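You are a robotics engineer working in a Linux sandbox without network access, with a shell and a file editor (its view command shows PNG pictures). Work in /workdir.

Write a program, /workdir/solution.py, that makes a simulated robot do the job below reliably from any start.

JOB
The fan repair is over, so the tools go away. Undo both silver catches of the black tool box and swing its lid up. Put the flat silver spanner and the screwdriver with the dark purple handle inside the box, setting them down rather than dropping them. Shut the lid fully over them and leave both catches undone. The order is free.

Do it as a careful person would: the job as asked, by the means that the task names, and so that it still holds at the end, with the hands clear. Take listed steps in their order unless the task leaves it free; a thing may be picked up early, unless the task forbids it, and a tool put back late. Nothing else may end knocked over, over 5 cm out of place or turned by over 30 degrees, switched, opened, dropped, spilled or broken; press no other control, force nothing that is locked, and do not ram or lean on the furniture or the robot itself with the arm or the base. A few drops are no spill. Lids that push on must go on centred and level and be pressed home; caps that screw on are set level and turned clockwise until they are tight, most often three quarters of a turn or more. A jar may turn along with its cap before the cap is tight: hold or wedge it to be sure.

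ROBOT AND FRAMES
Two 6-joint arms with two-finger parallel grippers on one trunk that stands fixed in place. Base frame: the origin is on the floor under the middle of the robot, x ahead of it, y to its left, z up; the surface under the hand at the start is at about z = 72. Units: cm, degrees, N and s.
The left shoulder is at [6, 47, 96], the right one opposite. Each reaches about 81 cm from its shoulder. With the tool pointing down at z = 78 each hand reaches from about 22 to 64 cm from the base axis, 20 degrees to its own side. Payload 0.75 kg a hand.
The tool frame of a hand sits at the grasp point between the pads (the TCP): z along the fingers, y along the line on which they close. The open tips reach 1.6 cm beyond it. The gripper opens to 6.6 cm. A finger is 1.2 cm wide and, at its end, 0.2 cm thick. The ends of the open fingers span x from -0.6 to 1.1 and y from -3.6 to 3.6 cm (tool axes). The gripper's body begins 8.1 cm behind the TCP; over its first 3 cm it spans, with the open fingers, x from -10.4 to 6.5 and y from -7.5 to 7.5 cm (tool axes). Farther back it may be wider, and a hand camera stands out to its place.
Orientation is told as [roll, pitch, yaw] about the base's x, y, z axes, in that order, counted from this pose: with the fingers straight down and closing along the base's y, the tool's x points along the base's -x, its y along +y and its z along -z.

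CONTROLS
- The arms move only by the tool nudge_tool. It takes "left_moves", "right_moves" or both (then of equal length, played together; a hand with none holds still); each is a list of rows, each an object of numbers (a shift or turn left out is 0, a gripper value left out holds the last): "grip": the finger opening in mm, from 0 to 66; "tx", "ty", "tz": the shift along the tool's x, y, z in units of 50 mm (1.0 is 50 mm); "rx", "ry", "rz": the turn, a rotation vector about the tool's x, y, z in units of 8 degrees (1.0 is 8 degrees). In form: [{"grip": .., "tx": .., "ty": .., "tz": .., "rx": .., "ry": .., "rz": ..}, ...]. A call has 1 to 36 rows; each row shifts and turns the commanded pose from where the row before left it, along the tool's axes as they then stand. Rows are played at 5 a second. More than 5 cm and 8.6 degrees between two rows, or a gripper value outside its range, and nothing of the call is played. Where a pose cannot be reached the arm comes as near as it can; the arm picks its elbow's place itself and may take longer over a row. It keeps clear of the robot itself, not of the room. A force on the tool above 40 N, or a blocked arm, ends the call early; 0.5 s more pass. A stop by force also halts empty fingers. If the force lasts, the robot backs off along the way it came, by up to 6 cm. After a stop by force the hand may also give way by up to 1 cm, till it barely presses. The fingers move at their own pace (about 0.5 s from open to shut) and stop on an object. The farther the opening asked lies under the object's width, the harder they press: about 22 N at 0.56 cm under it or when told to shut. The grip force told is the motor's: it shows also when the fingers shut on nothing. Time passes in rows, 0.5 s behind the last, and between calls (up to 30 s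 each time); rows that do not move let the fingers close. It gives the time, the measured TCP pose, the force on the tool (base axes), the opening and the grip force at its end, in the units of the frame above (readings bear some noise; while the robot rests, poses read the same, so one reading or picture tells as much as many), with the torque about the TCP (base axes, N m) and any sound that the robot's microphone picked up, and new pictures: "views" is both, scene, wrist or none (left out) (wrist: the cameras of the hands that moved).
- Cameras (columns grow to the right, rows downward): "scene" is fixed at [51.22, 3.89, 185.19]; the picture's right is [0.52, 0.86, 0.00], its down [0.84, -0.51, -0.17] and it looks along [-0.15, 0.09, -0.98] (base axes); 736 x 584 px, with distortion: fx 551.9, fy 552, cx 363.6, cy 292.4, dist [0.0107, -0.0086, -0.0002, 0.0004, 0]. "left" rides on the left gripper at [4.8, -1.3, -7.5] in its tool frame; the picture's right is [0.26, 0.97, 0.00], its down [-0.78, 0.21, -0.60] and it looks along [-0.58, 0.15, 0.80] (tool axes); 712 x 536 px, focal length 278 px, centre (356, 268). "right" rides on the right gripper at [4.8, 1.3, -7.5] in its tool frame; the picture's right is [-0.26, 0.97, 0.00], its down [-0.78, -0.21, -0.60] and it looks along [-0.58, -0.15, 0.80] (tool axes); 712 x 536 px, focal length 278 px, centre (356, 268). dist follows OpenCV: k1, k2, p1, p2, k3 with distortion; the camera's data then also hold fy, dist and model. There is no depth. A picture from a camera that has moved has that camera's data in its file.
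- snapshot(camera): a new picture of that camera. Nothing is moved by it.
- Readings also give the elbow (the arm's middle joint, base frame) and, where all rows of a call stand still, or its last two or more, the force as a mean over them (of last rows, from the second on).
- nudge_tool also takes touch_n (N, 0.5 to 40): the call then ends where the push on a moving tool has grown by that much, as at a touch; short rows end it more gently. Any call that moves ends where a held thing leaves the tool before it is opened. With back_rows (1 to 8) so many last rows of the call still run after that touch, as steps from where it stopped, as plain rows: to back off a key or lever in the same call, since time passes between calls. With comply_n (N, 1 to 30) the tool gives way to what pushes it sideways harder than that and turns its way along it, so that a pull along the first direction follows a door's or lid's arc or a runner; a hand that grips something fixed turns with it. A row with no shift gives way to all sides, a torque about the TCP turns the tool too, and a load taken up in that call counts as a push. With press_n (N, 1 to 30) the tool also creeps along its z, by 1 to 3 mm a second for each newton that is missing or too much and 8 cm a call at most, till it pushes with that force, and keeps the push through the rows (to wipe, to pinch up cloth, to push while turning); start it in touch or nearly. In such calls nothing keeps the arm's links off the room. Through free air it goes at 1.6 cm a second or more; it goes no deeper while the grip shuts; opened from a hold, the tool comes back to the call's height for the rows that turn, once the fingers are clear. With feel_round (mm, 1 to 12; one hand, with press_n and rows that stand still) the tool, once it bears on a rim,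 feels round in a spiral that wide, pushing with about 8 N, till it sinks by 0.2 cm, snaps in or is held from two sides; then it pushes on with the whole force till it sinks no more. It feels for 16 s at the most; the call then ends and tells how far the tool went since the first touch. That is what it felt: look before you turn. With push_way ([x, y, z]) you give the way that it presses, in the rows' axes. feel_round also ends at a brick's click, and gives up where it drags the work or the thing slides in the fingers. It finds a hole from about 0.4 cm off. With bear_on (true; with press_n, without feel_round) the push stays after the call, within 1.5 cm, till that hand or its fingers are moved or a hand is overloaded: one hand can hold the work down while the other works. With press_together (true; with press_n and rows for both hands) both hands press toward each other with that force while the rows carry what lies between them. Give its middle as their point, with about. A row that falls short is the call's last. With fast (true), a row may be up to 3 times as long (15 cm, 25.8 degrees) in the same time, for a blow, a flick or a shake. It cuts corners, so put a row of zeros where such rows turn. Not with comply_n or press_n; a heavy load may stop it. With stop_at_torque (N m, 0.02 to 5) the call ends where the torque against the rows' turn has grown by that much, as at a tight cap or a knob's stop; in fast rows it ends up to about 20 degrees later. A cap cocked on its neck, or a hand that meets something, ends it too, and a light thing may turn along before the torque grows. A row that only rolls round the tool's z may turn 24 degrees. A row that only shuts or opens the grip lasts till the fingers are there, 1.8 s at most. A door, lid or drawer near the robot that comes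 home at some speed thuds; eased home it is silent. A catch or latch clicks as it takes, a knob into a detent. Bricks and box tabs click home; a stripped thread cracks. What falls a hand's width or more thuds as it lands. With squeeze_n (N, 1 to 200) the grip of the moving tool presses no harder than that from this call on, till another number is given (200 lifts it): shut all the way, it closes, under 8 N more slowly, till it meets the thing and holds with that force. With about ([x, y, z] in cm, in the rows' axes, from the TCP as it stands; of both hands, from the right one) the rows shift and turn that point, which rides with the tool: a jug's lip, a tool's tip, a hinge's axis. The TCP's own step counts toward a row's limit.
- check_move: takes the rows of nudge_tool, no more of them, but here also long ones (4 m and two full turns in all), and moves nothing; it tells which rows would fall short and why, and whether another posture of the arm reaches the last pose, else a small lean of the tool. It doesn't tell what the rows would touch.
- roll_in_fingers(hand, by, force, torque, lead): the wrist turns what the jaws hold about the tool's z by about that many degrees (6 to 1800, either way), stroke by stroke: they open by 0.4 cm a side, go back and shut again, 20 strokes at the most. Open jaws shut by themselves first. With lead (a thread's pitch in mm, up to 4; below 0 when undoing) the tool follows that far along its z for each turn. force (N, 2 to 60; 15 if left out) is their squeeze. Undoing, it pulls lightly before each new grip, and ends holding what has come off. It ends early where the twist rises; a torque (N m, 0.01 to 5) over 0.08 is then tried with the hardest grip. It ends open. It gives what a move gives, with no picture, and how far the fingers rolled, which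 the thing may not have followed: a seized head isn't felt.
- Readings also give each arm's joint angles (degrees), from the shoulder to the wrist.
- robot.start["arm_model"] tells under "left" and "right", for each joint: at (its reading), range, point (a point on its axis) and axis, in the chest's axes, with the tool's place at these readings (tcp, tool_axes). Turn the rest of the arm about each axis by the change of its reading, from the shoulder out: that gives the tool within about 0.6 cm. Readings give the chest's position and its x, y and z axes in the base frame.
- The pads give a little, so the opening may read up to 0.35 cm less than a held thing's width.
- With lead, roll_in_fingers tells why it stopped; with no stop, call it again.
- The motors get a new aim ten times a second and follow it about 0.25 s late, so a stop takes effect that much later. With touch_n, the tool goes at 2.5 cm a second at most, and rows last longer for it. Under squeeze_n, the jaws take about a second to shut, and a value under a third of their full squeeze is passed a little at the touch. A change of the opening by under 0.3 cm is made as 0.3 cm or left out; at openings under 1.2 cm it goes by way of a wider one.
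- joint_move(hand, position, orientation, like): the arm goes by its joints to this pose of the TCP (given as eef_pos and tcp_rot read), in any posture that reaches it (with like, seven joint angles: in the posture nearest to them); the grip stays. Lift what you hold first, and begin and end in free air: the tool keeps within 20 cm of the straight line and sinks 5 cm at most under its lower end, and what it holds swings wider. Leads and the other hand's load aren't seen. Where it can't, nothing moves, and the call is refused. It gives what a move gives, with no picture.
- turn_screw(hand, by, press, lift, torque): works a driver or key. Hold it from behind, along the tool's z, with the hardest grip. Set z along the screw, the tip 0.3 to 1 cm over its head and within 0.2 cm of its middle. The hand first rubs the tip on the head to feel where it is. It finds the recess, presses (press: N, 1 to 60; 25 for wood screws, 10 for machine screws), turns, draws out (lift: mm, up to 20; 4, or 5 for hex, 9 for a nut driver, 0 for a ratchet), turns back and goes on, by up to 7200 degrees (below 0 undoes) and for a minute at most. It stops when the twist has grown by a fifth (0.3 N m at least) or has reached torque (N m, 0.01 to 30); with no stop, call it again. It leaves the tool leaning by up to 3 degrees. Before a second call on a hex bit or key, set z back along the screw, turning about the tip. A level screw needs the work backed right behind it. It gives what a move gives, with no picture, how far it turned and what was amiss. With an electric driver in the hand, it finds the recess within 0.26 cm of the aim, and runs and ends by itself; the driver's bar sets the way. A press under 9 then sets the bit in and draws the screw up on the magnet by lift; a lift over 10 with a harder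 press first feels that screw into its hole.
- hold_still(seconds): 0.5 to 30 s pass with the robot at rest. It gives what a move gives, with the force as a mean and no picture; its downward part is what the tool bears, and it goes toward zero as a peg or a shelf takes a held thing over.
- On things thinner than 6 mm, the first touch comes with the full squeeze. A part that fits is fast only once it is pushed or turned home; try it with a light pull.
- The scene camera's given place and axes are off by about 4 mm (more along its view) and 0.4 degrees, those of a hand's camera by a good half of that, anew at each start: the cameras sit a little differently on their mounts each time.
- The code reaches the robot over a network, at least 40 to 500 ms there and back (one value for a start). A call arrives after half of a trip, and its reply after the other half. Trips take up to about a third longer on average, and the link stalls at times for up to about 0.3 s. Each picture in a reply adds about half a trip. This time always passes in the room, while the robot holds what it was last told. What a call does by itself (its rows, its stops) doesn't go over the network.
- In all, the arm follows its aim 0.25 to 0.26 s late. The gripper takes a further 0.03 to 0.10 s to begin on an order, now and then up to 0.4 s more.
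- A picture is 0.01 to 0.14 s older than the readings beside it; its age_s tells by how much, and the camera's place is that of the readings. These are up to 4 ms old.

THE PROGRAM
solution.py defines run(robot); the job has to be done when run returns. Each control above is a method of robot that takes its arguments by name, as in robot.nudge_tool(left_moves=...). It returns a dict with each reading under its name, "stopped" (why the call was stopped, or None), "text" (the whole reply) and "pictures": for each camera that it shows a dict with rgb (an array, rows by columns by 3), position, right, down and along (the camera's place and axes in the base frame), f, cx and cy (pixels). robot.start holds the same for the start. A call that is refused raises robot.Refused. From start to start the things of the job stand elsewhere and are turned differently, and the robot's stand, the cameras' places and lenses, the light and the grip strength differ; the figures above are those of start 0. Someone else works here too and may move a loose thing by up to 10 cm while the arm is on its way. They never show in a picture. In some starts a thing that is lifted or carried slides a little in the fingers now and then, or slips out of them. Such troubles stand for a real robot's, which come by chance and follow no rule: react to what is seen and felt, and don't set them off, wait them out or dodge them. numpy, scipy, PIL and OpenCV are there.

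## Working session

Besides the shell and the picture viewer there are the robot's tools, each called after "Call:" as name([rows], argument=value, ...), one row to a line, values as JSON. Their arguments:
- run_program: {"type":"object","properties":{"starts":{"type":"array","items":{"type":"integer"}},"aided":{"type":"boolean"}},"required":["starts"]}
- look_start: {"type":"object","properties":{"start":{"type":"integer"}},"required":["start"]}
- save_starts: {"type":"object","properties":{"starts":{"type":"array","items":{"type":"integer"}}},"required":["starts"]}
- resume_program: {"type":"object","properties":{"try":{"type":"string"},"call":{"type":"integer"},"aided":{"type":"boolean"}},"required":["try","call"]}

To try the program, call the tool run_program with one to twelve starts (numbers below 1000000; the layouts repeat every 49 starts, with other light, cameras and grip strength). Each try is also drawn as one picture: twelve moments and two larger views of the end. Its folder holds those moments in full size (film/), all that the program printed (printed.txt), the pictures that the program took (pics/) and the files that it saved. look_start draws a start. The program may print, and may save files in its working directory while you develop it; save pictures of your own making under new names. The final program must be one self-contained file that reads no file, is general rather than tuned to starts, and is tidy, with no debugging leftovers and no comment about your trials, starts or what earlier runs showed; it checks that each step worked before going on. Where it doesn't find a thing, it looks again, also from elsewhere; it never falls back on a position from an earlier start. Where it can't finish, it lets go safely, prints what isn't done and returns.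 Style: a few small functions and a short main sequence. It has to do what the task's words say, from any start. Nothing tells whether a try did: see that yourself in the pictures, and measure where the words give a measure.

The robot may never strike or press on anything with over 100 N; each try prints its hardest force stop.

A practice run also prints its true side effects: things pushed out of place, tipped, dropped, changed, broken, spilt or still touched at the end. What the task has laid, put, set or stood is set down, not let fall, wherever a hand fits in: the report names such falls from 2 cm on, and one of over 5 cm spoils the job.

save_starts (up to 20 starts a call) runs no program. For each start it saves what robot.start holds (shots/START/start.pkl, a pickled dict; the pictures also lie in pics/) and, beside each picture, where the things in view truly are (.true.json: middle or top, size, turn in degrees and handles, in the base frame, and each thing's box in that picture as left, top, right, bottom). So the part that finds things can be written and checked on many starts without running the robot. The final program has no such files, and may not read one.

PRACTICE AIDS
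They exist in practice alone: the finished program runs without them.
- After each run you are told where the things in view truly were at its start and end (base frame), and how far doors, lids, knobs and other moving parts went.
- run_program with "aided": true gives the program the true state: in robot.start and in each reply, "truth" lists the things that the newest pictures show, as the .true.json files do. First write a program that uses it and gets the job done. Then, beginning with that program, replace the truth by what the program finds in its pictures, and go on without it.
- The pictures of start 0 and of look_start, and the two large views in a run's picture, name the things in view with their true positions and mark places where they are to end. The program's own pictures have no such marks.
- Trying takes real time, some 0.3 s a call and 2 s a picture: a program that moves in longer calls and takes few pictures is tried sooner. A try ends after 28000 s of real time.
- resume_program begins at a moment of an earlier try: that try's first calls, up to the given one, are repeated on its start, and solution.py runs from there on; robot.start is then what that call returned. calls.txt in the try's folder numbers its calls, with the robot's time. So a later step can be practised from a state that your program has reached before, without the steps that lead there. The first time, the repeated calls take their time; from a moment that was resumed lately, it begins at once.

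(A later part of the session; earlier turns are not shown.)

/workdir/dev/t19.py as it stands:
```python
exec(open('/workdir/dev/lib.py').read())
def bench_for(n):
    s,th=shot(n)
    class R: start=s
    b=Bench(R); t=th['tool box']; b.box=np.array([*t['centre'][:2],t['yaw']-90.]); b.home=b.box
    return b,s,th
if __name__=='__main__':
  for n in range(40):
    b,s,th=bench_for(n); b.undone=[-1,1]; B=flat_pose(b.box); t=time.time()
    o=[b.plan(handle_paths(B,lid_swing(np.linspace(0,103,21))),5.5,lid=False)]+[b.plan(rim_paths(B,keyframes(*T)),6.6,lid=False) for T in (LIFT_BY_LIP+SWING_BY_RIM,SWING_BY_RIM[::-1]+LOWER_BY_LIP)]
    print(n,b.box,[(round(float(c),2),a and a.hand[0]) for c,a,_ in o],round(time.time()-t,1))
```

```bash
cd /workdir && cat src/p45.py src/p5.py
```

```text
# ---------------------------------------------------------------- paths at the tools

HOLDS = np.transpose(grid(np.arange(-40, 41, 10), [0, 180]))      # the hand's lean along a tool, and its flip
FLOOR = TABLE + 0.4     # inside the box
SET_ASIDE_COST = 4


class Surface:
    """A level surface, the resting poses that are to be tried on it, and the things that lie there."""
    REACH = 55

    def __init__(self, frame, rests, tools):
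        self.frame, self.rests, self.tools = frame, rests, tools
        self.eye, self.room = np.array([0, 0, 100]), np.full((1, 1), 10.0)

    def cells(self, points):
        """Where points of the surface's frame show on it from the camera, as (column, row) of its map."""
        behind = self.eye + (points - self.eye) * self.eye[Z] / (self.eye[Z] - points[..., 2:])
        return (behind[..., :2] + self.REACH) / CELL

    def lookup(self, image, points):
        return map_coordinates(image, np.moveaxis(self.cells(points), -1, 0)[::-1], order=1, mode="nearest")

    def hidden_by(self, corners):
        """A map of what a body with these corners hides from the camera."""
        hull = cv2.convexHull(np.int32(self.cells(place(inverse(self.frame), corners))))
        return cv2.fillConvexPoly(np.zeros([round(2 * self.REACH / CELL) + 1] * 2, np.uint8), hull, 1)

    def map_things(self, view, screen, grain):
        """Map the room round all that stands out from the grain by tint or brightness, or that the screen hides."""
        to_surface, logs = inverse(self.frame), top_view(view, self.frame, self.REACH)
        self.eye, light = place(to_surface, view.pose[None, :3, 3])[0], logs.mean(0)
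        usual = [np.nanmedian(self.lookup(channel, place(to_surface, self.rests[:, :3, 3]))) for channel in logs - light]
        odd = ~(np.linalg.norm(logs - light - np.reshape(usual, (3, 1, 1)), axis=0) < 0.2)
        for band, kind, size, least in ((light, cv2.MORPH_TOPHAT, 17, 0.4), (light, cv2.MORPH_BLACKHAT, 17, 0.4),
                                        (logs[0], cv2.MORPH_TOPHAT, 7, grain)):
            odd |= cv2.morphologyEx(np.nan_to_num(band), kind, np.ones((size, size))) > least
        odd = cv2.morphologyEx(np.uint8(odd), cv2.MORPH_OPEN, np.ones((2, 2)))
        for tool in self.tools:
            cv2.polylines(odd, [np.int32(self.cells(tool.balls_in(self.frame)))], False, 0, round(4 / CELL))
        self.room = CELL * cv2.distanceTransform(1 - (odd | self.hidden_by(screen)), cv2.DIST_L2, 5)

    def crowding(self, poses, shape):
        """How deep a shape at these poses reaches into other things; tall things count as rare, flat tools for little."""
        points, size = place(inverse(self.frame) @ poses, shape[:, :3]), shape[:, 3] + 0.8
        likely = np.clip(1.6 - (points[..., Z] - shape[:, 3]) / 6, 0, 1)
        depth = likely * np.maximum(size - self.lookup(self.room, points), 0)
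        for tool in self.tools:
            gaps = np.linalg.norm(points[..., None, :] - tool.balls_in(self.frame), axis=-1) - tool.shape[:, 3]
            depth += tool.height ** 2 * np.maximum(size - gaps.min(-1), 0)
        return depth.sum(-1)

    def free_rests(self, tool, blocks, most_crowding):
        """The resting poses in which the tool fits between the obstacles and the other things."""
        poses = self.rests @ shift(z=tool.height)
        room = (distance(blocks, place(poses, tool.shape[:, :3])) - tool.shape[:, 3]).min(-1)
        return self.rests[(room > 1) & (self.crowding(poses, tool.shape) < most_crowding)]


def across_grain(view):
    """The heading across the table's grain, away from the robot."""
    slope_y, slope_x = np.gradient(cv2.GaussianBlur(top_view(view, shift(50, 10, TABLE), 30).mean(0), (0, 0), 1))
    return np.angle(np.nanmean(np.exp(2j * np.arctan2(slope_y, slope_x))), deg=True) / 2


def way_to_edge(view, frame):
    """How far the table is seen to go on along the frame's x: up to the first long and clear step in colour."""
    red, green, blue = top_view(view, frame, 30)[..., round(30 / CELL):]
    bands = np.array([cv2.blur(np.nan_to_num(band), (2, 21)) for band in (green, 3 * (red - green), 3 * (green - blue))])
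    steps = np.linalg.norm(bands[..., 5:] - bands[..., :-5], axis=0) + np.isnan(green[:, 5:])
    return CELL * np.r_[np.median(steps, axis=0) > 0.11, True].argmax()


def hand_paths(tool, rests, hold, roll):
    """The hand comes down to a tool that rests at these poses, at last along its fingers, until a tip bears on the surface."""
    lean, flip = hold
    (lean_sin, roll_sin), (lean_cos, roll_cos) = np.sin(np.radians([lean, roll])), np.cos(np.radians([lean, roll]))
    sink = ((tool.height - (tool.width / 2 + 0.2) * abs(roll_sin)) / roll_cos - 0.6 * abs(lean_sin)) / lean_cos
    grasp = shift(tool.balance, 0, tool.height) @ rot(X, roll) @ rot(Y, lean) @ rot(Z, flip) @ shift(z=-sink)
    up = np.array([13, 9, 6, 2.5, 0])
    return rests[..., None, :, :] @ (shift(0, -np.clip(up, 0, 1.3) * roll_sin / roll_cos, up) @ grasp @ DOWN @ inverse(PAD))


def held_shape(tool, hold):
    """The tool's balls in the frame of the hand that holds it."""
    in_hand = inverse(hand_paths(tool, np.eye(4), hold, 0)[-1]) @ shift(z=tool.height)
    return np.c_[place(in_hand, tool.shape[:, :3]), tool.shape[:, 3]]


class Handling:
    """What it costs to take a tool up or set it down, for each arm, hold and resting pose, at the best roll."""

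    def __init__(self, arms, tool, rests, rolls, blocks, room, surface=None):
        self.rests = rests
        costs = np.full((len(arms), len(HOLDS), len(rests), len(rolls)), np.inf)
        hand, body = hand_shape(tool.opening), hand_shape(0, 0)
        for (i, hold), (j, (roll, cost)) in itertools.product(enumerate(HOLDS), enumerate(rolls)):
            if (place(hand_paths(tool, np.eye(4), hold, roll)[-1], body[:, :3])[:, Z] - body[:, 3]).min() > 1.7:
                paths, shape = hand_paths(tool, rests, hold, roll), np.vstack([hand, held_shape(tool, hold)])
                costs[:, i, :, j] = [path_costs(arm, paths[:, [0, 2, 3, 4]], shape, blocks, room) for arm in arms]
                costs[:, i, :, j] += (hold[0] / 30) ** 2 + cost
                if surface:
                    reached = np.isfinite(costs[:, i, :, j]).any(0)
                    costs[:, i, reached, j] += surface.crowding(paths[reached, -1], hand) / 2
        if surface:
            costs += 1.5 * surface.crowding(rests @ shift(z=tool.height), tool.shape)[:, None]
        self.costs, self.rolls = costs.min(-1), np.array(rolls)[costs.argmin(-1), 0]


# ---------------------------------------------------------------- the job

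class Bench:
    """The robot and what it knows of the box."""

    def __init__(self, robot):
        self.robot, self.arms = robot, [Arm(robot, "left"), Arm(robot, "right")]
        self.scene_pose, self.shut_top = None, None
        self.box, self.home, self.lid, self.undone = None, None, SHUT, []
        self.tools, self.lain = tools_to_put_away(), []     # lain: the spots where tools were first seen

    def blocks(self, clutter=3.5, with_lid=True, box=None):
        blocks = ROBOT + WALLS + table_top(clutter)
        if self.box is None:
            return blocks + table_top(22)
        return blocks + box_blocks(flat_pose(self.box if box is None else box), self.lid if with_lid else None, self.undone)

    def plan(self, paths, gap, box=None, lid=True):
        """The best of these paths (tool poses, costs) at the box; the fingertips are free to touch."""
        return best_path(self.arms, *paths, hand_shape(gap, 2), self.blocks(with_lid=lid, box=box))

    def park(self, but=None):
        for arm in self.arms:
            if arm is not but and abs(arm.joints - PARKED).max() > 10:
                travel(arm, PARKED, self.blocks())

    def move(self, arm, goal, grip=None, **options):
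        """Take one arm to a joint pose, with the other one out of its way."""
        self.park(but=arm)
        travel(arm, goal, self.blocks(), grip, **options)

    def scene(self):
        view = View(self.robot.snapshot(camera="scene")["pictures"]["scene"])
        view.pose = view.told if self.scene_pose is None else self.scene_pose
        return view

    def look(self):
        """With the arms out of the way, find the box anew and see whether its lid is open. Gives the picture."""
        self.park()
        for _ in range(3):
            view = self.scene()
            box, share = find_box(view, SHUT, self.box, 12, 36)
            lid = SHUT if np.nanmean(abs(lid_top(view, box) - self.shut_top)) < 0.2 else OPEN
            if lid == OPEN:
                box, share = find_box(view, OPEN, self.box, 12, 36)
            if share > 0.45:
                self.box, self.lid = box, lid
                return view
        raise Unfinished("the tool box is lost from sight")

    def box_stayed(self, within):
        return corner_shift(find_box(self.scene(), self.lid, self.box, 12, 30)[0], self.box) < within

    def approach(self, planner, grip):
        """Bring an arm to the start of the planner's path; plan anew if the box has been moved meanwhile."""
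        trusted = False
        for _ in range(4):
            _, arm, path = planner()
            if arm is None:
                raise Unfinished("the tool box is out of reach")
            self.move(arm, path[0], grip)
            if trusted or self.box_stayed(1.2):
                arm.settle(path[0], 0.3)
                return arm, path
            before = self.box
            self.look()
            trusted, self.home = corner_shift(before, self.box) < 0.5, self.home + self.box - before
        raise Unfinished("the tool box does not stay in its place")


def corner_shift(first, second):
    corners = [(10, 20, 0), (-10, -20, 0), (10, -20, 0)]
    return np.linalg.norm(place(flat_pose(first), corners) - place(flat_pose(second), corners), axis=1).max()


def survey(bench):
    """Find the box, tell its front from its back, and calibrate arms and cameras on it."""
    for _ in range(3):
        bench.park()
        bench.box, share = find_box(bench.scene(), SHUT, (50, -5, 180), 30, 90)
        if share < 0.3:
            continue
        views = []
        for arm in bench.arms:
            for q in lookouts(arm, bench.box, bench.blocks(20)):
                travel(arm, q, bench.blocks(12), 6.6, views="wrist")
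                views.append(View(arm.reply["pictures"][arm.hand], arm))
            travel(arm, PARKED, bench.blocks(12))
        if not bench.box_stayed(1.8):
            continue
        scene = bench.scene()
        box, miss = calibrate(bench.arms, views, scene, bench.box)
        if miss < 1.5:
            box[2] -= 180 * (catch_shine(views, box) < 0.25)
            bench.box, bench.home, bench.scene_pose, bench.shut_top = box, box, scene.pose, lid_top(scene, box)
            return
    raise Unfinished("the tool box was not found")


def slide_plan(bench, goal):
    return bench.plan(fork_paths(bench.box, goal), 6.6)


def slide_box(bench, goal):
    arm, path = bench.approach(lambda: slide_plan(bench, goal), 6.6)
    arm.follow(path[1:], pace=0.8, free=False)
    bench.look()


def catch_plan(bench, side, box):
    return bench.plan(catch_paths(flat_pose(box), side), 0, box)


def reachable_place(bench, side):
    """A place for the box near its own, clear of the tools and the robot, where this catch is well within reach."""
    moves = np.transpose(grid(np.arange(0, -13, -2), np.arange(-8, 9, 2), np.arange(-30, 31, 5)))
    things = np.vstack([tool.balls_in(np.eye(4)) for tool in bench.tools] + [(18, y, TABLE) for y in range(-60, 60)])
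    for move in sorted(moves, key=lambda step: abs(step) @ (4, 6, 1)):
        goal = bench.home + move + (-0.7, 0, 4 * np.sign(move[2]))
        room = distance([block(flat_pose(goal), (-10, -19.5, 0), (10, 19.5, 90))], things).min()
        if room > 1.5 and catch_plan(bench, side, bench.home + move)[1]:
            return goal
    raise Unfinished("a catch is out of reach")


def undo_catch(bench, side):
    for _ in range(6):
        if not catch_plan(bench, side, bench.box)[1]:
            slide_box(bench, reachable_place(bench, side))
            continue
        arm, path = bench.approach(lambda: catch_plan(bench, side, bench.box), 0)
        arm.follow(path[:2], pace=1)
        arm.settle(path[1])
        arm.heard = ""
        if not arm.follow(path[2:], pace=0.6, free=False):
            arm.follow(path[-3:], pace=1, free=False)
        bench.undone += [side] * ("click" in arm.heard)
        bench.look()
        if side in bench.undone:
            return
    raise Unfinished("a catch did not come undone")


def return_box(bench):
    """Slide the box back to its place if the work has shifted it."""
    for _ in range(3):
        astray = np.linalg.norm((bench.box - bench.home) / (2.5, 2.5, 10)) > 1
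        if astray and slide_plan(bench, bench.home)[1]:
            slide_box(bench, bench.home)


def lid_pace(angles):
    """The lid goes slowly where it is nearly shut."""
    return np.interp(angles, (6, 16), (0.25, 0.9))


def handle_plan(bench, angles):
    return bench.plan(handle_paths(flat_pose(bench.box), lid_swing(angles)), 5.5, lid=False)


def rim_plan(bench, keys):
    return bench.plan(rim_paths(flat_pose(bench.box), keys), 6.6, lid=False)


def swing_by_handle(bench, angles):
    arm, path = bench.approach(lambda: handle_plan(bench, angles), 5.5)
    arm.follow(path[1:2], pace=1)
    arm.settle(path[1], 0.2)
    arm.follow(path[1:2], 0, free=False)
    held = 1.4 < arm.gap < 3.2 and arm.follow(path[1:-1], pace=lid_pace(angles), free=False)
    arm.follow([arm.joints], 5.5, free=False)
    arm.follow([path[-1 if held else 0]], pace=1)


def swing_by_rim(bench, keys):
    arm, path = bench.approach(lambda: rim_plan(bench, keys), keys[5, 0])
    arm.follow(path[1:], keys[5, 1:], lid_pace(keys[0, 1:]), free=False)


def swing_lid(bench, goal):
    """Open or shut the lid: by the carry handle if an arm can follow it all the way, else by the rim."""
    for _ in range(4):
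        bench.look()
        if bench.lid == goal:
            return
        if handle_plan(bench, HANDLE_ANGLES[goal])[1]:
            swing_by_handle(bench, HANDLE_ANGLES[goal])
        else:
            swing_by_rim(bench, RIM_KEYS[goal])
        bench.lid = goal
    raise Unfinished("the lid did not follow")
```

```bash
cd /workdir && cat src/p6.py src/p7.py; cat dev/util.py; cat dev/e20.py dev/e21.py; cat edlib.py; cat mk.sh
```

```text
def hand_view(bench, arm, target, pose):
    """A picture of a place from above, taken from as close to a joint pose as may be; nothing if out of reach."""
    q = viewpoints(arm, (*target[:2], TABLE), bench.blocks(), 1, 25, 23, 32)
    if not len(q):
        return None
    bench.move(arm, q[np.linalg.norm(q - pose, axis=1).argmin()], 6.6, views="wrist")
    return View(arm.reply["pictures"][arm.hand], arm)


def shows(view, tool, *where):
    """Note the tool's spot if the picture shows it."""
    spot, score = find_tool(view, tool, *where) if view else (None, 0)
    if score > SEEN:
        tool.seen_at(spot)
    return score > SEEN


def peer(bench, arm, tool, near, pose):
    return shows(hand_view(bench, arm, near, pose), tool, near, 22)


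def locate(bench, tool):
    """Find a tool in the scene picture, or else with the hands' cameras. Gives the scene picture if it is found."""
    view = bench.look()
    if shows(view, tool):
        return view
    places = [bench.box, *itertools.product((28, 42, 56), range(-30, 56, 14))]
    for near in places if tool.spot is None else [tool.spot] + places:
        if any(peer(bench, arm, tool, near, arm.joints) for arm in bench.arms[::1 if near[1] > 0 else -1]):
            return bench.look()
    return None


def find_tools(bench):
    for tool in bench.tools:
        if not locate(bench, tool):
            raise Unfinished(f"the {tool.name} was not found")
        bench.lain.append(tool.spot)


def lies_inside(bench, tool):
    return (abs(tool.balls_in(flat_pose(bench.box))[:, :2]) < (10.2, 19.7)).all()


def lid_corners(bench, lid):
    return place(flat_pose(bench.box) @ lid_swing(lid), np.transpose(grid([-10.5, 10.5], [-20, 20], [84.4, 89])))


def table_surface(bench, view, others):
    """The table round the box and the tools' first spots, out to its front edge and its left end, which follow its grain."""
    axes, stretch = rot(Z, across_grain(view)), [(-4, 0, 0), (4, 0, 0)]
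    known = np.vstack([place(flat_pose(bench.home), np.transpose(grid([-9, 9], [-19, 19], [0]))),
                       *place(flat_pose(np.transpose(bench.lain)), stretch)]) @ axes[:3, :3]
    (front, right, _), (_, left, _) = known.min(0), known.max(0)
    front += 4 - way_to_edge(view, axes @ shift(front + 2, (left + right) / 2, TABLE) @ rot(Z, 180))
    left += max(way_to_edge(view, axes @ shift(front + 28, left, TABLE) @ rot(Z, 90)) - 10, 0)
    rests = flat_pose(grid(np.arange(22, 60, 2), np.arange(-50, 50, 2), np.arange(0, 360, 20))) @ shift(z=TABLE)
    depth, side, _ = place(inverse(axes) @ rests, stretch).T
    beside_box = (abs(place(inverse(flat_pose(bench.box)), rests[:, :3, 3]))[:, :2] > (13, 23)).any(1)
    table = Surface(shift(40, 0, TABLE), rests[((depth > front) & (side > right) & (side < left)).all(0) & beside_box], others)
    table.map_things(view, lid_corners(bench, bench.lid), 0.14)
    return table


def box_surface(bench, view, others):
    """The floor of the box; what lies on it shows only while the lid is open."""
    frame = flat_pose(bench.box) @ shift(z=FLOOR)
    floor = Surface(frame, frame @ flat_pose(grid(np.arange(-6, 6.1), np.arange(-12, 12.1, 1.5), np.arange(0, 360, 15))), others)
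    if bench.lid == OPEN:
        floor.map_things(view, lid_corners(bench, OPEN), 0.5)
    return floor


def next_carry(bench, tool, view):
    """The first of the easiest series of carries into the box, if any, and whether to do it while the box is shut.

    A tool is set aside on the table first where that brings it into the other arm's reach, or out of the way of the
    lid or a catch. A carry is (arm, hold, roll, next resting pose, roll there)."""
    arms, here = bench.arms, tool.rest[None]
    others = [other for other in bench.tools if other is not tool]
    floor, opened = box_surface(bench, view, others), box_blocks(flat_pose(bench.box), OPEN, (-1, 1))
    put = Handling(arms, tool, floor.free_rests(tool, opened, np.inf), rolls_up_to(30, 10, 1.5), ROBOT + opened, 0.3, floor)
    play = 1.0 if bench.lid == SHUT else 0.0        # the box may shift while it is opened
    now, later = bench.blocks(-5), ROBOT + WALLS + [(pose, half + play) for pose, half in opened]
    take = Handling(arms, tool, here, tool.rolls, later, 0.3)
    costs, early = take.costs + put.costs, False
    table = table_surface(bench, view, others)
    rests = table.free_rests(tool, now, 0.3)
    if costs.min() > 2 * SET_ASIDE_COST and len(rests):
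        rolls = [roll for roll in tool.rolls if roll[0] in (-15, 0, 15)]
        first = Handling(arms, tool, here, tool.rolls, now, 0.3)
        aside = Handling(arms, tool, rests, rolls_up_to(10, 10, 1.5), now, 0.8, table)
        soon = Handling(arms, tool, rests, rolls, now, 0.8, table).costs
        again = Handling(arms, tool, rests, rolls, later, 0.8, table).costs
        hidden = table.lookup(table.hidden_by(lid_corners(bench, OPEN)), place(inverse(table.frame), rests[:, :3, 3]))
        onward = SET_ASIDE_COST + 6.0 * hidden + (again + put.costs.min(-1, keepdims=True)).min((0, 1))
        twice = SET_ASIDE_COST + (soon + (aside.costs + onward).min(-1, keepdims=True)).min((0, 1))
        detours = first.costs + aside.costs + np.minimum(onward, twice)
        if detours.min() < costs.min():
            early = detours.min() + SET_ASIDE_COST < (take.costs + again + onward).min()
            take, put, costs = first, aside, detours
    if not np.isfinite(costs).any():
        return None, False
    best = hand, hold, rest = np.unravel_index(costs.argmin(), costs.shape)
    return (arms[hand], HOLDS[hold], take.rolls[hand, hold, 0], put.rests[rest], put.rolls[best]), early


def come_down(arm, path, beyond=0.3):
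    """Lower the hand until it bears on something. Tells whether the way was free."""
    if arm.follow(path[1:-1], pace=1.5) and arm.short_of(path[-2]) < 1.3:
        arm.settle(path[-2], 0.15)
        if arm.follow([raised(path[-1], path, -beyond)], pace=0.5, free=False) or arm.short_of(path[-1]) < 1:
            return True
    arm.jams.append(arm.tool)
    return False


def go_up(arm, path):
    arm.follow(path[-2::-1] if arm.short_of(path[-1]) < 3 else path[:1], pace=1.2)


def raised(q, path, height):
    """A joint pose moved back along the last stretch of a hand's path."""
    return q + height / 2.5 * (path[-2] - path[-1])


def take_up(bench, arm, tool, path):
    """Tells whether the tool is held. Level jaws ease off the table before they shut; tilted jaws sink as they shut."""
    bench.move(arm, path[0], tool.opening)
    deeper = 0.15 * min(tool.misses, 2)
    if come_down(arm, path, 0.3 + deeper):
        grasp = raised(arm.joints, path, 0.1 - deeper / 2 - 1.1 * abs(arm.tool[Z, Y]))
        arm.follow([grasp], free=False)
        if arm.short_of(grasp) > 0.25:
            arm.follow([grasp])
        arm.follow([grasp], 0, free=False)
        if arm.gap > 0.3 and not tool.held_by(arm):
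            arm.follow([grasp], arm.gap + 1, free=False)
    go_up(arm, path)
    held = arm.grip == 0 and tool.held_by(arm)
    tool.misses = 0 if held else tool.misses + 1
    return held


def set_down(bench, arm, tool, hold, path, anyhow=False):
    """Tells whether the tool was let go at the path's end; anyhow lets go also where the hand is stopped above it."""
    bench.move(arm, path[0], load=[held_shape(tool, hold)])
    down = tool.held_by(arm) and (come_down(arm, path) or anyhow)
    if down:
        arm.follow([arm.joints], tool.opening, pace=0.3, free=False)
    go_up(arm, path)
    return down


def aim_at(bench, arm, tool, pose, sure):
    """Refine a tool's spot with the hand's camera. Tells whether it is the same, or was sure enough without."""
    before = tool.spot
    if peer(bench, arm, tool, before, pose) and step_size(inverse(flat_pose(before)) @ flat_pose(tool.spot)) < 2.5:
        return True
    tool.spot = before
    return sure


def carry(bench, tool, sure, arm, hold, roll, rest, rest_roll):
    """Take a tool up, set it down at rest and look where it lies. If it can't be set down there, it is taken back."""
    def path_to(pose, at_roll):
        return joints_for(arm.side, hand_paths(tool, pose, hold, at_roll))

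    if not aim_at(bench, arm, tool, path_to(tool.rest, roll)[0], sure):
        return
    source = path_to(tool.rest, roll)
    if np.isnan(source).any() or not take_up(bench, arm, tool, source):
        return
    try:
        if not set_down(bench, arm, tool, hold, path_to(rest, rest_roll)):
            return
    finally:
        if arm.grip == 0 and tool.held_by(arm):
            set_down(bench, arm, tool, hold, source, anyhow=True)
    tool.spot = np.r_[rest[:2, 3], angle_of(rest[1, 0], rest[0, 0])]
    seen, view = peer(bench, arm, tool, tool.spot, arm.joints), bench.look()
    if not seen:
        shows(view, tool)
    tool.stowed = lies_inside(bench, tool)


def advance(bench, tool):
    """Bring a tool into the open box; while that is shut, to a place from which it can go in. Tells whether it did."""
    before = None
    for _ in range(10):
        view = not tool.stowed and locate(bench, tool)
        if not view or lies_inside(bench, tool):
            break
        step, early = next_carry(bench, tool, view)
        if not step or bench.lid == SHUT and not early:
            return bool(step)
        sure, before = before is not None and corner_shift(before, tool.spot) < 2, tool.spot
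        carry(bench, tool, sure, *step)
    tool.stowed = tool.stowed or lies_inside(bench, tool)
    return tool.stowed


def advance_tools(bench):
    """Gives the tools that are stuck. The first one gets a second turn, as the other may have been in its way."""
    stuck = [tool for tool in bench.tools if not advance(bench, tool)]
    return [tool for tool in stuck if tool is bench.tools[-1] or not advance(bench, tool)]


def make_room(bench, tool):
    """Slide the shut box away from the robot if that opens a way into it for the tool. Tells whether it did."""
    view, trial, front = bench.look(), copy.copy(bench), flat_pose(bench.box)[:3, X]
    trial.box = bench.box + 5 * np.sign(front[X]) * front
    helps = (handle_plan(trial, HANDLE_ANGLES[OPEN])[1] or rim_plan(trial, RIM_KEYS[OPEN])[1]) and next_carry(trial, tool, view)[0]
    if helps and slide_plan(bench, trial.box)[1]:
        slide_box(bench, trial.box)
        return True
    return False


def undo_catches(bench):
    for side in sorted((-1, 1), key=lambda side: catch_plan(bench, side, bench.box)[0]):
        undo_catch(bench, side)
    return_box(bench)


def open_lid(bench, stuck=()):
    if any(make_room(bench, tool) for tool in stuck or advance_tools(bench)) or stuck:
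        advance_tools(bench)
    swing_lid(bench, OPEN)


def put_tools_in(bench):
    """If the open lid hides a tool or bars the way to it, the lid is shut once more while the tool is moved."""
    stuck = advance_tools(bench)
    if stuck:
        swing_lid(bench, SHUT)
        open_lid(bench, stuck)
        for tool in advance_tools(bench):
            raise Unfinished(f"the {tool.name} could not be brought into the box")


def shut_lid(bench):
    swing_lid(bench, SHUT)
    return_box(bench)


def withdraw(bench):
    """Open the hands and take them away from the table."""
    for arm in bench.arms:
        try:
            arm.follow([arm.joints], max(arm.gap, 4), free=False)
            travel(arm, PARKED, bench.blocks())
        except (Unfinished, bench.robot.Refused) as trouble:
            print(f"The {arm.hand} hand is not clear: {trouble}")


STEPS = [("find the box", survey), ("find the tools", find_tools), ("clear the tools out of the way", advance_tools),
         ("undo the catches", undo_catches), ("open the lid", open_lid), ("put the tools in", put_tools_in),
         ("shut the lid", shut_lid)]


def run(robot):
    bench = Bench(robot)
    for done, (_, step) in enumerate(STEPS):
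        try:
            step(bench)
        except (Unfinished, robot.Refused) as trouble:
            print(f"Stopped: {trouble}. Not done: {', '.join(name for name, _ in STEPS[done:])}.")
            withdraw(bench)
            return
    print("Both tools are in the box, the lid is shut and the catches are undone.")

import pickle
np.set_printoptions(precision=2, suppress=True, linewidth=190)
def truth(r): return {x['name']:x for x in r['truth']}
def true_box(th):
    l,r,p=[np.array(th[k]['pivot']) for k in ('left tool box catch','right tool box catch','tool box lid')]
    c=((l+r)/2+p)/2; a=(l-r)[:2]; n=((l+r)/2-p)[:2]
    return np.array([c[0],c[1],np.degrees(np.angle(complex(*n)+complex(*a)*1j))])
def save_state(b,name):
    pickle.dump(({k:([(t.spot,t.stowed) for t in v] if k=='tools' else v) for k,v in vars(b).items() if k not in('robot','arms')},[{k:({kk:vv for kk,vv in v.items() if kk not in('pictures','truth')} if k=='reply' else v) for k,v in vars(a).items() if k!='robot'} for a in b.arms]),open(name+'.pkl','wb'))
    print('saved',name,'t',max(a.reply['t'] for a in b.arms))
def load_state(robot,name):
    b=Bench(robot); d,A=pickle.load(open(name,'rb'))
    for t,s in zip(b.tools,d.pop('tools',[])): t.spot,t.stowed=s if isinstance(s,tuple) else (s,False)
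    vars(b).update(d)
    for a,x in zip(b.arms,A): vars(a).update(x)
    return b
def state(r):
    if 'truth' not in r: return ''
    th=truth(r); return ' '.join([f"{k[:5] if 'catch' in k else 'lid'} {v['now']}" for k,v in th.items() if 'now' in v]+[f"{k[-5:]} {v['centre']} {v['yaw']} t{v['tilt']}" for k,v in th.items() if k in('tool box','spanner','cross-head screwdriver')])
def show(b,arm,tag,goal=None):
    B=inverse(flat_pose(b.box)); r=arm.reply
    tip=(B@arm.tool@PAD)[:3,3]; e='' if goal is None else tip-(B@link_poses(arm.side,goal)[2]@PAD)[:3,3]
    print(tag,arm.hand[0],'t',r['t'],'tip',tip,'err',e,'F',B[:3,:3]@r[arm.hand+'_force'],'gap',arm.gap,state(r),arm.heard,r['stopped'] or '')
def short(r):
    if 'truth' not in r: return ''
    th=truth(r); o=[f"{k[:1] if 'catch' in k else 'lid'} {v['now']}" for k,v in th.items() if 'now' in v and 'tool box' in k]
    return ' '.join(o+[f"{k[-3:]} {v['centre']} {v['yaw']} t{v['tilt']}" for k,v in th.items() if k in('tool box',)])
def tools_state(r):
    if 'truth' not in r: return ''
    return ' '.join(f"{k[-3:]} {v['centre']} {v['yaw']} t{v['tilt']}" for k,v in truth(r).items() if k in('spanner','cross-head screwdriver'))
LOG=[]; LAST={}
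def logview(tag,b,v): 
    if v: LOG.append(dict(tag=tag,box=b.box,lid=b.lid,rgb=v.rgb,lens=v.lens,pose=v.pose,hand=v.arm and v.arm.hand,spots=[t.spot for t in b.tools])); pickle.dump(LOG,open('views.pkl','wb'))
_print=print
def trace():
    global print
    out=open('trace.txt','w')
    def print(*a):
        _print(*a,file=out,flush=True)
        if str(a[0])[:4] in('Stop','Both','The '): _print(*a)
    import sys,time
    global find_tool, next_carry, hand_view, calibrate
    cal=calibrate
    def calibrate(arms,views,*a):
        r=cal(arms,views,*a); print('cal',len(views),r,[x.errors[:6].round(1) for x in arms]); return r
    play=Arm.play; look=Bench.look; ft=find_tool; nc=next_carry; hv=hand_view
    def p(self,points,free,**o):
        h=len(self.heard); g=self.gap; ok=play(self,points,free,**o); r=self.reply; who=sys._getframe(2).f_code.co_name
        for k,v in (truth(r) if 'truth' in r else {}).items():
            if 'centre' in v and 'box ' not in k:
                c=np.array(v['centre']); held=k in('spanner','cross-head screwdriver') and (g<4.6 or self.gap<4.6) and np.linalg.norm(c-self.tool[:3,3])<12
                if k in LAST and not held and np.linalg.norm(c-LAST[k])>(3 if k=='tool box' else 1.5): print('MOVED',k,LAST[k],c,who,r['t'])
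                LAST[k]=c
        if not ok: print('TEXT',[l for l in r['text'].splitlines() if 'row' in l or '_force' in l and l.startswith(self.hand)],self.joints.round())
        if not free or not ok or len(self.heard)>h or (who!='settle' and abs(points[:,6]).max()==0 and abs(g-self.gap)>0.3):
            e=(self.tool@PAD)[:3,3]-(link_poses(self.side,points[-1,:6])[2]@PAD)[:3,3]
            print('  ',who,self.hand[0],r['t'],'err',e.round(1),'gap',self.gap,tools_state(r) if who in('take_up','set_down','come_down','travel') else short(r),self.heard[h:],'' if ok else 'NOT OK %s'%r['stopped'])
        return ok
    def l(self):
        o=self.box,self.lid; v=look(self)
        if corner_shift(o[0],self.box)>0.4 or o[1]!=self.lid: print(' look',self.box,self.lid,[round(float(find_box(v,s,self.box,3,6)[1]),2) for s in(SHUT,OPEN)])
        if self.lid==OPEN: logview('look',self,v)
        return v
    def f(view,tool,*a):
        s=ft(view,tool,*a); print(' find',tool.name[:3],view.arm and view.arm.hand[0],s[0] if s[0] is None else s[0].round(1),round(float(s[1]),2)); return s
    def n(b,tool,view):
        t=time.time(); r=nc(b,tool,view); s=r[0]
        print(' next' if r[1] or b.lid else ' wait',tool.name[:3],s and '%s %s %d -> %s %d %d'%(s[0].hand[0],s[1],s[2],s[3][:3,3].round(1),angle_of(s[3][1,0],s[3][0,0]),s[4]),'%.0fs'%(time.time()-t)); return r
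    def h(b,*a):
        v=hv(b,*a); logview('hand',b,v); return v
    Arm.play=p; Bench.look=l; find_tool=f; next_carry=n; hand_view=h
    def wrap(i,name,step):
        def g(b):
            step(b); save_state(b,'s%d'%i); print('==',name,b.box)
        return name,g
    STEPS[:]=[wrap(i,*x) for i,x in enumerate(STEPS)]
def resume(robot,path):
    global Bench
    b=load_state(robot,path); B=Bench; i=int(path[-5]); del STEPS[:i+1]; Bench=lambda robot:b; _run(robot)
_run=run
def run(robot):
    trace(); _run(robot)
def run(robot):
    trace(); resume(robot,'/workdir/runs/028_start2/s5.pkl')
from sub import *
import glob
def where(a):
    f=[g[9:] for g in sorted(glob.glob('/workdir/src/p*.py')) if a in open(g).read()]; assert len(f)==1,(a,f); return f[0]
def S(a,b): sub(where(a),a,b)
def B(a,z,b): between(where(a),a,z,b)
#!/bin/bash
cd /workdir; cat src/p*.py dev/util.py dev/$1.py > solution.py; python -m py_compile solution.py
```

```bash
cd /workdir && cat dev/t45.py; cat dev/t23.py; cat par.sh; cat summ.py; ls runs | tail -30
```

```text
exec(open('/workdir/dev/lib.py').read())
class R: start={'left_joint angles':[0]*7,'right_joint angles':[0]*7}
def looks(v,box):
    x,y=grid(np.arange(12.5,15.1,.5),np.arange(-1,1.1,.5))
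    return np.array([v.sample(v.light,v.pixels(place(flat_pose(box),np.c_[x,y+s*11.2,81.7+0*x]))) for s in(-1,1)])
for d in sorted(glob.glob('runs/03[2-7]*')):
    if not os.path.exists(d+'/s6.pkl'): continue
    F=sorted(glob.glob(d+'/pics/*scene.png')); calls=[l.split() for l in open(d+'/calls.txt')]; T=[float(c[1]) for c in calls if c[3]=='snapshot']
    L=[]
    for k in '36':
        s,A=pickle.load(open(d+f'/s{k}.pkl','rb')); t=max(a['reply']['t'] for a in A); off=len(F)-len(T)
        i=min(np.searchsorted(T,t)+off,len(F)-1); v=sview(F[i],s); L.append(looks(v,find_box(v,SHUT,s['box'],3,6)[0]))
    print(d[5:],L[0].mean(1),L[1].mean(1),abs(L[0]-L[1]).mean(1))
exec(open('/workdir/dev/t19.py').read().split("if __name__")[0])
s=st('runs/017_start0/s3.pkl'); v0=sview('runs/017_start0/pics/072_scene.png',s); box0=s['box']
def spot_of(th,tool):
    t=th['spanner' if tool.name=='spanner' else 'cross-head screwdriver']; return np.array([*t['centre'][:2],t['yaw']])
_bs=box_surface
def box_surface(b,view,o):
    v=copy.copy(v0); v.pose=flat_pose(b.box)@inverse(flat_pose(box0))@v0.pose
    return _bs(b,v,o)
def locate(b,t): return view
Bench.look=lambda b:view
def carry(b,tool,sure,arm,hold,roll,rest,rr):
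    tool.spot=np.r_[rest[:2,3],angle_of(rest[1,0],rest[0,0])]; P=inverse(flat_pose(b.box))@rest
    o.append(f'| {"O" if b.lid else "S"} {tool.name[:2]} {arm.hand[0]} {hold[0]},{roll:.0f}>{rr:.0f} '+("BOX %.0f,%.0f,%.0f"%(*P[:2,3],angle_of(P[1,0],P[0,0])) if lies_inside(b,tool) else '%.0f,%.0f,%.0f'%tuple(tool.spot)))
def slide_box(b,goal): b.box=goal; o.append('| SLIDE')
def swing_lid(b,goal):
    b.lid=goal; o.append('| open' if goal else '| SHUT')
    if not(handle_plan(b,HANDLE_ANGLES[goal])[1] or rim_plan(b,RIM_KEYS[goal])[1]): o.append('!!!')
for n in map(int,sys.argv[1:]):
    b,s,th=bench_for(n); view=View(s['pictures']['scene']); t=time.time(); o=[]
    for tool in b.tools: tool.spot=spot_of(th,tool); b.lain.append(tool.spot)
    try:
        advance_tools(b); b.undone=[-1,1]; open_lid(b); put_tools_in(b)
    except Unfinished as e: o.append(f'!!! {e}')
    print(n,'%.0fs'%(time.time()-t),*o,flush=True)
#!/bin/bash
# par.sh script args... : split the args over two processes
export OMP_NUM_THREADS=1 OPENBLAS_NUM_THREADS=1; s=$1; shift; a=(); b=(); i=0
for x in "$@"; do if ((i%2)); then b+=($x); else a+=($x); fi; ((i++)); done
python $s "${a[@]}" > v/1.txt 2>&1 & python $s "${b[@]}" > v/2.txt 2>&1; wait; cat v/1.txt v/2.txt | sort -n -s
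import sys,glob,re,os
for pat in sys.argv[1:]:
  for d in sorted(glob.glob(f'/workdir/runs/{pat}*'),key=lambda s:(s.split('/')[-1][:3],int(s.split('start')[-1]))):
    if not os.path.exists(d+'/trace.txt'): print(d,'no trace'); continue
    L=open(d+'/trace.txt').read().splitlines(); T='\n'.join(L)
    cal=re.findall(r'float64\(([\d.]{4})',T)
    finds=re.findall(r'find (\w+) (\w+) .* ([\d.]+)$',T,re.M)
    low=min([(float(s),t,h) for t,h,s in finds] or [0])
    print('##',d.split('/')[-1],'cal',cal,'low',low,'slides',len(re.findall(r'slide_box.*\n look',T)),'rim' if 'swing_by_rim' in T else '','handle' if 'swing_by_handle' in T else '','clicks',T.count('click'),'takes',T.count('take_up'),'sets',T.count('set_down'))
    for l in L:
        if re.search('NOT OK|MOVED|TEXT|thud|Stopped|not clear|Trace',l): print('     ',l[:250])
        elif l.startswith(' next') or l.startswith(' wait') and 'None' in l: print('   ',l)
        elif 'set_down' in l: print('      ',re.sub(r'\s+',' ',l)[:150])
032_start20
032_start21
032_start26
032_start6
032_start7
033_start16
033_start20
033_start21
033_start26
034_start0
034_start20
034_start24
034_start26
034_start35
034_start4
035_start24
036_start11
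036_start20
036_start24
036_start26
036_start27
036_start29
037_start1
037_start10
037_start13
037_start15
037_start17
037_start26
037_start8
037_start9
```

```bash
cd /workdir && cat runs/037_start26/trace.txt | cut -c1-220; cat dev/t39.py
```

```text
cal 20 (array([ 48.84, -18.64, 176.22]), np.float64(0.5778429516028936)) [array([-0.1, -0.2,  0.3,  0. , -1.2,  1.2]), array([-0.4,  0.2, -0.1,  2.3, -1.8,  0.9])]
saved s0 t 112.3
== find the box [ 48.84 -18.64  -3.78]
 find spa None [ 41.1  23.4 213. ] 1.09
 find scr None [ 26.9 -14.9  66. ] 0.79
saved s1 t 112.3
== find the tools [ 48.84 -18.66  -3.72]
 find spa None [ 41.1  23.4 213. ] 1.09
 wait spa l [0 0] 0 -> [30. 16. 72.] -120 0 16s
 find scr None [ 26.9 -14.9  66. ] 0.78
 next scr r [30  0] 5 -> [30.  8. 72.] -100 0 19s
 find scr r [ 27.  -14.7  66. ] 1.38
   come_down r 167.6 err [-0.1  0.   0.2] gap 4.39 ner [41.3, 23.0, 72.4] -147.0 t1 ver [26.7, -14.8, 73.5] 67.0 t0  
   take_up r 168.9 err [0.1 0.1 0. ] gap 4.42 ner [41.3, 23.0, 72.4] -147.0 t1 ver [26.7, -14.8, 73.5] 67.0 t0  
   take_up r 170.3 err [-0.   0.1  0. ] gap 2.49 ner [41.3, 23.0, 72.4] -147.0 t1 ver [26.6, -14.7, 73.4] 66.0 t2  
   come_down r 188.3 err [0.2 0.2 0.4] gap 2.48 ner [41.3, 23.0, 72.4] -147.0 t1 ver [30.1, 7.7, 73.5] -100.0 t2  
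   set_down r 190.5 err [0.2 0.3 0.2] gap 4.39 ner [41.3, 23.0, 72.4] -147.0 t1 ver [30.8, 7.8, 73.3] -100.0 t30  
 find scr r [ 30.8   8.4 261. ] 1.27
 find scr None [ 31.1   8.3 261. ] 0.77
 wait scr r [ 20 180] 20 -> [ 49.1 -29.2  72.4] -48 0 9s
saved s2 t 205.1
== clear the tools out of the way [ 48.83 -18.65  -3.71]
   slide_box r 227.1 err [-0.3  0.1 -0.3] gap 6.57 l 0.0 r 0.0 lid -0.0 box [47.7, -19.0, 78.1] 82.0 t0  
   slide_box r 230.7 err [-0.1  0.2 -0.1] gap 6.57 l 0.0 r 0.0 lid -0.0 box [47.7, -19.0, 78.1] 82.0 t0  
 look [ 47.9  -18.56  -7.34] 0 [0.89, 0.27]
   undo_catch r 254.0 err [ 0.1 -0.2  0.2] gap 0.0 l 83.3 r 0.0 lid -0.0 box [47.7, -19.0, 78.1] 82.0 t0  
   undo_catch r 255.3 err [ 0.1 -0.1  0.4] gap 0.0 l 83.3 r 0.0 lid -0.0 box [47.7, -19.0, 78.1] 82.0 t0  
   undo_catch r 281.3 err [ 0.1 -0.3  0.3] gap 0.0 l 99.9 r 0.0 lid -0.0 box [47.7, -19.0, 78.1] 82.0 t0 heard: click 
MOVED tool box [ 47.7 -19.   78.1] [ 38.7 -19.2  78.1] slide_box 303.7
   slide_box r 303.7 err [ 0.5 -0.2  0.1] gap 6.6 l 100.0 r 0.0 lid -0.0 box [38.7, -19.2, 78.1] 63.0 t0  
   slide_box r 308.6 err [-0.1  0.3  0.5] gap 6.6 l 100.0 r 0.0 lid -0.0 box [38.7, -19.2, 78.1] 63.0 t0  
 look [ 38.98 -18.76 -27.45] 0 [0.84, 0.31]
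   undo_catch r 331.0 err [ 0.1 -0.1  0.1] gap 0.0 l 100.0 r 99.9 lid -0.0 box [38.7, -19.2, 78.1] 63.0 t0 heard: click 
   undo_catch r 332.6 err [ 0.1 -0.1  0.2] gap 0.0 l 100.0 r 99.9 lid -0.0 box [38.7, -19.2, 78.1] 63.0 t0  
MOVED tool box [ 38.7 -19.2  78.1] [ 48.1 -19.1  78.1] slide_box 353.1
   slide_box r 353.1 err [-0.4  0.3  0.1] gap 6.6 l 100.0 r 100.0 lid -0.0 box [48.1, -19.1, 78.1] 84.0 t0  
   slide_box r 358.0 err [0.1 0.1 0.1] gap 6.55 l 100.0 r 100.0 lid -0.0 box [48.1, -19.1, 78.1] 84.0 t0  
 look [ 48.26 -18.62  -5.97] 0 [0.87, 0.26]
saved s3 t 363.2
== undo the catches [ 48.26 -18.62  -5.97]
 find spa None [ 41.1  23.4 213. ] 1.09
 wait spa l [0 0] 0 -> [30. 18. 72.] -120 0 14s
 find scr None [ 31.1   8.3 261. ] 0.77
 wait scr r [ 20 180] 20 -> [ 48.5 -26.2  72.4] -65 0 5s
   swing_by_handle r 402.7 err [0.1 0.1 0. ] gap 2.21 l 100.0 r 100.0 lid 0.1 box [47.9, -19.1, 78.1] 84.0 t0  
   swing_by_handle r 410.3 err [ 0.2 -0.  -0.1] gap 2.21 l 100.0 r 100.0 lid 43.7 box [47.8, -19.2, 78.1] 84.0 t0  
   swing_by_handle r 417.5 err [-0.1 -0.1 -0.1] gap 2.21 l 100.0 r 100.0 lid 102.0 box [47.7, -19.2, 78.1] 84.0 t0  
   swing_by_handle r 418.9 err [-0.1  0.1 -0.1] gap 5.49 l 100.0 r 100.0 lid 103.2 box [47.7, -19.2, 78.1] 84.0 t0  
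 look [ 47.81 -18.54  -5.49] 105 [0.68, 0.78]
saved s4 t 430.6
== open the lid [ 47.81 -18.54  -5.49]
 find spa None [ 41.1  23.4 213. ] 1.1
 next spa None 7s
 find scr None [ 31.1   8.3 261. ] 0.73
 next scr r [ 20 180] 20 -> [ 44.7 -19.7  72.4] -125 -20 9s
 find scr r [ 30.9   8.6 258. ] 1.04
   come_down r 470.7 err [-0.1  0.2  0.4] gap 4.41 ner [41.3, 23.0, 72.4] -147.0 t1 ver [30.7, 7.8, 73.3] -100.0 t30  
   take_up r 472.1 err [0.1 0.2 0.4] gap 4.41 ner [41.3, 23.0, 72.4] -147.0 t1 ver [30.7, 7.8, 73.3] -100.0 t30  
   take_up r 474.8 err [-0.1  0.   0.2] gap 2.48 ner [41.3, 23.0, 72.4] -147.0 t1 ver [30.6, 7.7, 73.4] -103.0 t38  
   come_down r 493.1 err [ 0.1 -0.   0.4] gap 2.48 ner [41.3, 23.0, 72.4] -147.0 t1 ver [43.7, -20.7, 73.9] -126.0 t78  
   set_down r 495.2 err [-0.1  0.1  0. ] gap 4.33 ner [41.3, 23.0, 72.4] -147.0 t1 ver [44.0, -20.9, 73.7] -126.0 t90  
 find scr r [ 45.  -19.7 237. ] 1.19
 find spa None [ 41.1  23.4 213. ] 1.09
 next spa None 8s
   swing_by_handle r 528.0 err [ 0.1 -0.1 -0. ] gap 2.21 l 100.0 r 100.0 lid 102.0 box [47.5, -19.2, 78.1] 84.0 t0  
   swing_by_handle r 535.6 err [ 0.1 -0.   0. ] gap 2.21 l 100.0 r 100.0 lid 41.9 box [47.5, -19.2, 78.1] 84.0 t0  
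   swing_by_handle r 543.2 err [ 0.1 -0.1  0.1] gap 2.21 l 100.0 r 100.0 lid -0.0 box [47.5, -19.2, 78.1] 84.0 t0  
   swing_by_handle r 544.6 err [0.1 0.  0.3] gap 5.5 l 100.0 r 100.0 lid -0.0 box [47.5, -19.2, 78.1] 84.0 t0  
 wait spa l [  0 180] 0 -> [32.  8. 72.] -160 0 10s
MOVED tool box [ 47.5 -19.2  78.1] [ 51.2 -19.4  78.1] slide_box 588.0
MOVED cross-head screwdriver [ 43.6 -20.9  73.7] [ 47.5 -21.5  73.7] slide_box 588.0
MOVED tape measure [ 42.6 -10.5  75.7] [ 45.3 -11.3  75.7] slide_box 588.0
MOVED pliers [ 51.9 -11.7  73.2] [ 54.7 -11.3  73.2] slide_box 588.0
MOVED masking tape [ 46.3 -30.2  73.6] [ 51.2 -30.4  73.6] slide_box 588.0
   slide_box r 588.0 err [-0.2 -0.1  0.2] gap 6.53 l 100.0 r 100.0 lid -0.0 box [51.2, -19.4, 78.1] 91.0 t0  
   slide_box r 592.2 err [-0.1 -0.   0.3] gap 6.51 l 100.0 r 100.0 lid -0.0 box [51.2, -19.4, 78.1] 91.0 t0  
 look [ 51.38 -18.91   0.92] 0 [0.87, 0.26]
 find spa None [ 41.1  23.4 213. ] 1.09
 wait spa None 11s
 find spa None [ 41.1  23.4 213. ] 1.09
 wait spa None 11s
   swing_by_handle r 633.8 err [0.1 0.1 0.2] gap 2.21 l 100.0 r 100.0 lid 0.4 box [51.1, -19.4, 78.1] 91.0 t0  
   swing_by_handle r 641.4 err [ 0.2 -0.  -0.1] gap 2.21 l 100.0 r 100.0 lid 34.7 box [51.0, -19.4, 78.1] 91.0 t0  
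   swing_by_handle r 649.0 err [ 0.1 -0.1  0. ] gap 2.21 l 100.0 r 100.0 lid 71.1 box [51.0, -19.4, 78.1] 91.0 t0  
   swing_by_handle r 653.7 err [ 0. -0.  0.] gap 2.21 l 100.0 r 100.0 lid 101.8 box [51.0, -19.4, 78.1] 91.0 t0  
   swing_by_handle r 655.1 err [-0.2  0.1 -0.2] gap 5.5 l 100.0 r 100.0 lid 103.9 box [51.0, -19.4, 78.1] 91.0 t0  
 look [ 51.04 -18.83   1.16] 105 [0.68, 0.89]
 find spa None [ 41.1  23.4 213. ] 1.09
 next spa None 9s
 find spa None [ 41.1  23.4 213. ] 1.09
 next spa None 9s
Stopped: the spanner could not be brought into the box. Not done: put the tools in, shut the lid.
   withdraw l 688.5 err [-0.4  0.   0.2] gap 6.6 l 100.0 r 100.0 lid 105.0 box [51.0, -19.4, 78.1] 91.0 t0  
   withdraw r 691.2 err [ 0.  -0.  -0.1] gap 5.5 l 100.0 r 100.0 lid 105.0 box [51.0, -19.4, 78.1] 91.0 t0  
exec(open('/workdir/dev/lib.py').read())
class R: start={'left_joint angles':[0]*7,'right_joint angles':[0]*7}
run='034_start26'
b=load_state(R,f'/workdir/runs/{run}/s4.pkl'); view=sview(f'/workdir/runs/{run}/pics/193_scene.png',vars(b))
tool=b.tools[0]; b.tools[1].spot=np.array([45.7,-21.3,234]); arms=b.arms; others=b.tools[1:]
here=flat_pose(tool.spot)[None]@shift(z=TABLE)
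floor, opened = box_surface(b, view, others), box_blocks(flat_pose(b.box), OPEN, (-1, 1))
put = Handling(arms, tool, floor.free_rests(tool, opened, np.inf), rolls_up_to(30, 10, 1.5), ROBOT + opened, 0.3, floor)
print('put',put.costs.min(-1).round(1))
now=b.blocks(-5); table=table_surface(b,view,others); rests=table.free_rests(tool,now,0.3)
rolls=[r for r in tool.rolls if r[0] in(-15,0,15)]
first=Handling(arms,tool,here,tool.rolls,now,0.3); print('first',first.costs[...,0].round(1))
aside=Handling(arms, tool, rests, rolls_up_to(10, 10, 1.5), now, 0.8, table)
again=Handling(arms, tool, rests, rolls, now, 0.8, table).costs
L=np.isfinite(aside.costs[0]+first.costs[0]).any(0); Rr=np.isfinite(again[1]+put.costs[1].min(-1,keepdims=True)).any(0)
print(len(table.rests),len(rests),L.sum(),Rr.sum(),(L&Rr).sum())
im=dots(view,view.pixels(table.rests[:,:3,3]),(0,0,255),r=24)
im=dots(view,view.pixels(rests[L,:3,3]),(0,255,0),im,24); im=dots(view,view.pixels(rests[Rr,:3,3]+(0.6,0,0)),(255,0,0),im,24)
cv2.imwrite('v/a.png',cv2.resize(im,None,fx=1.8,fy=1.8))
print(np.c_[rests[Rr,:2,3],angle_of(rests[Rr,1,0],rests[Rr,0,0])][-30:])
```

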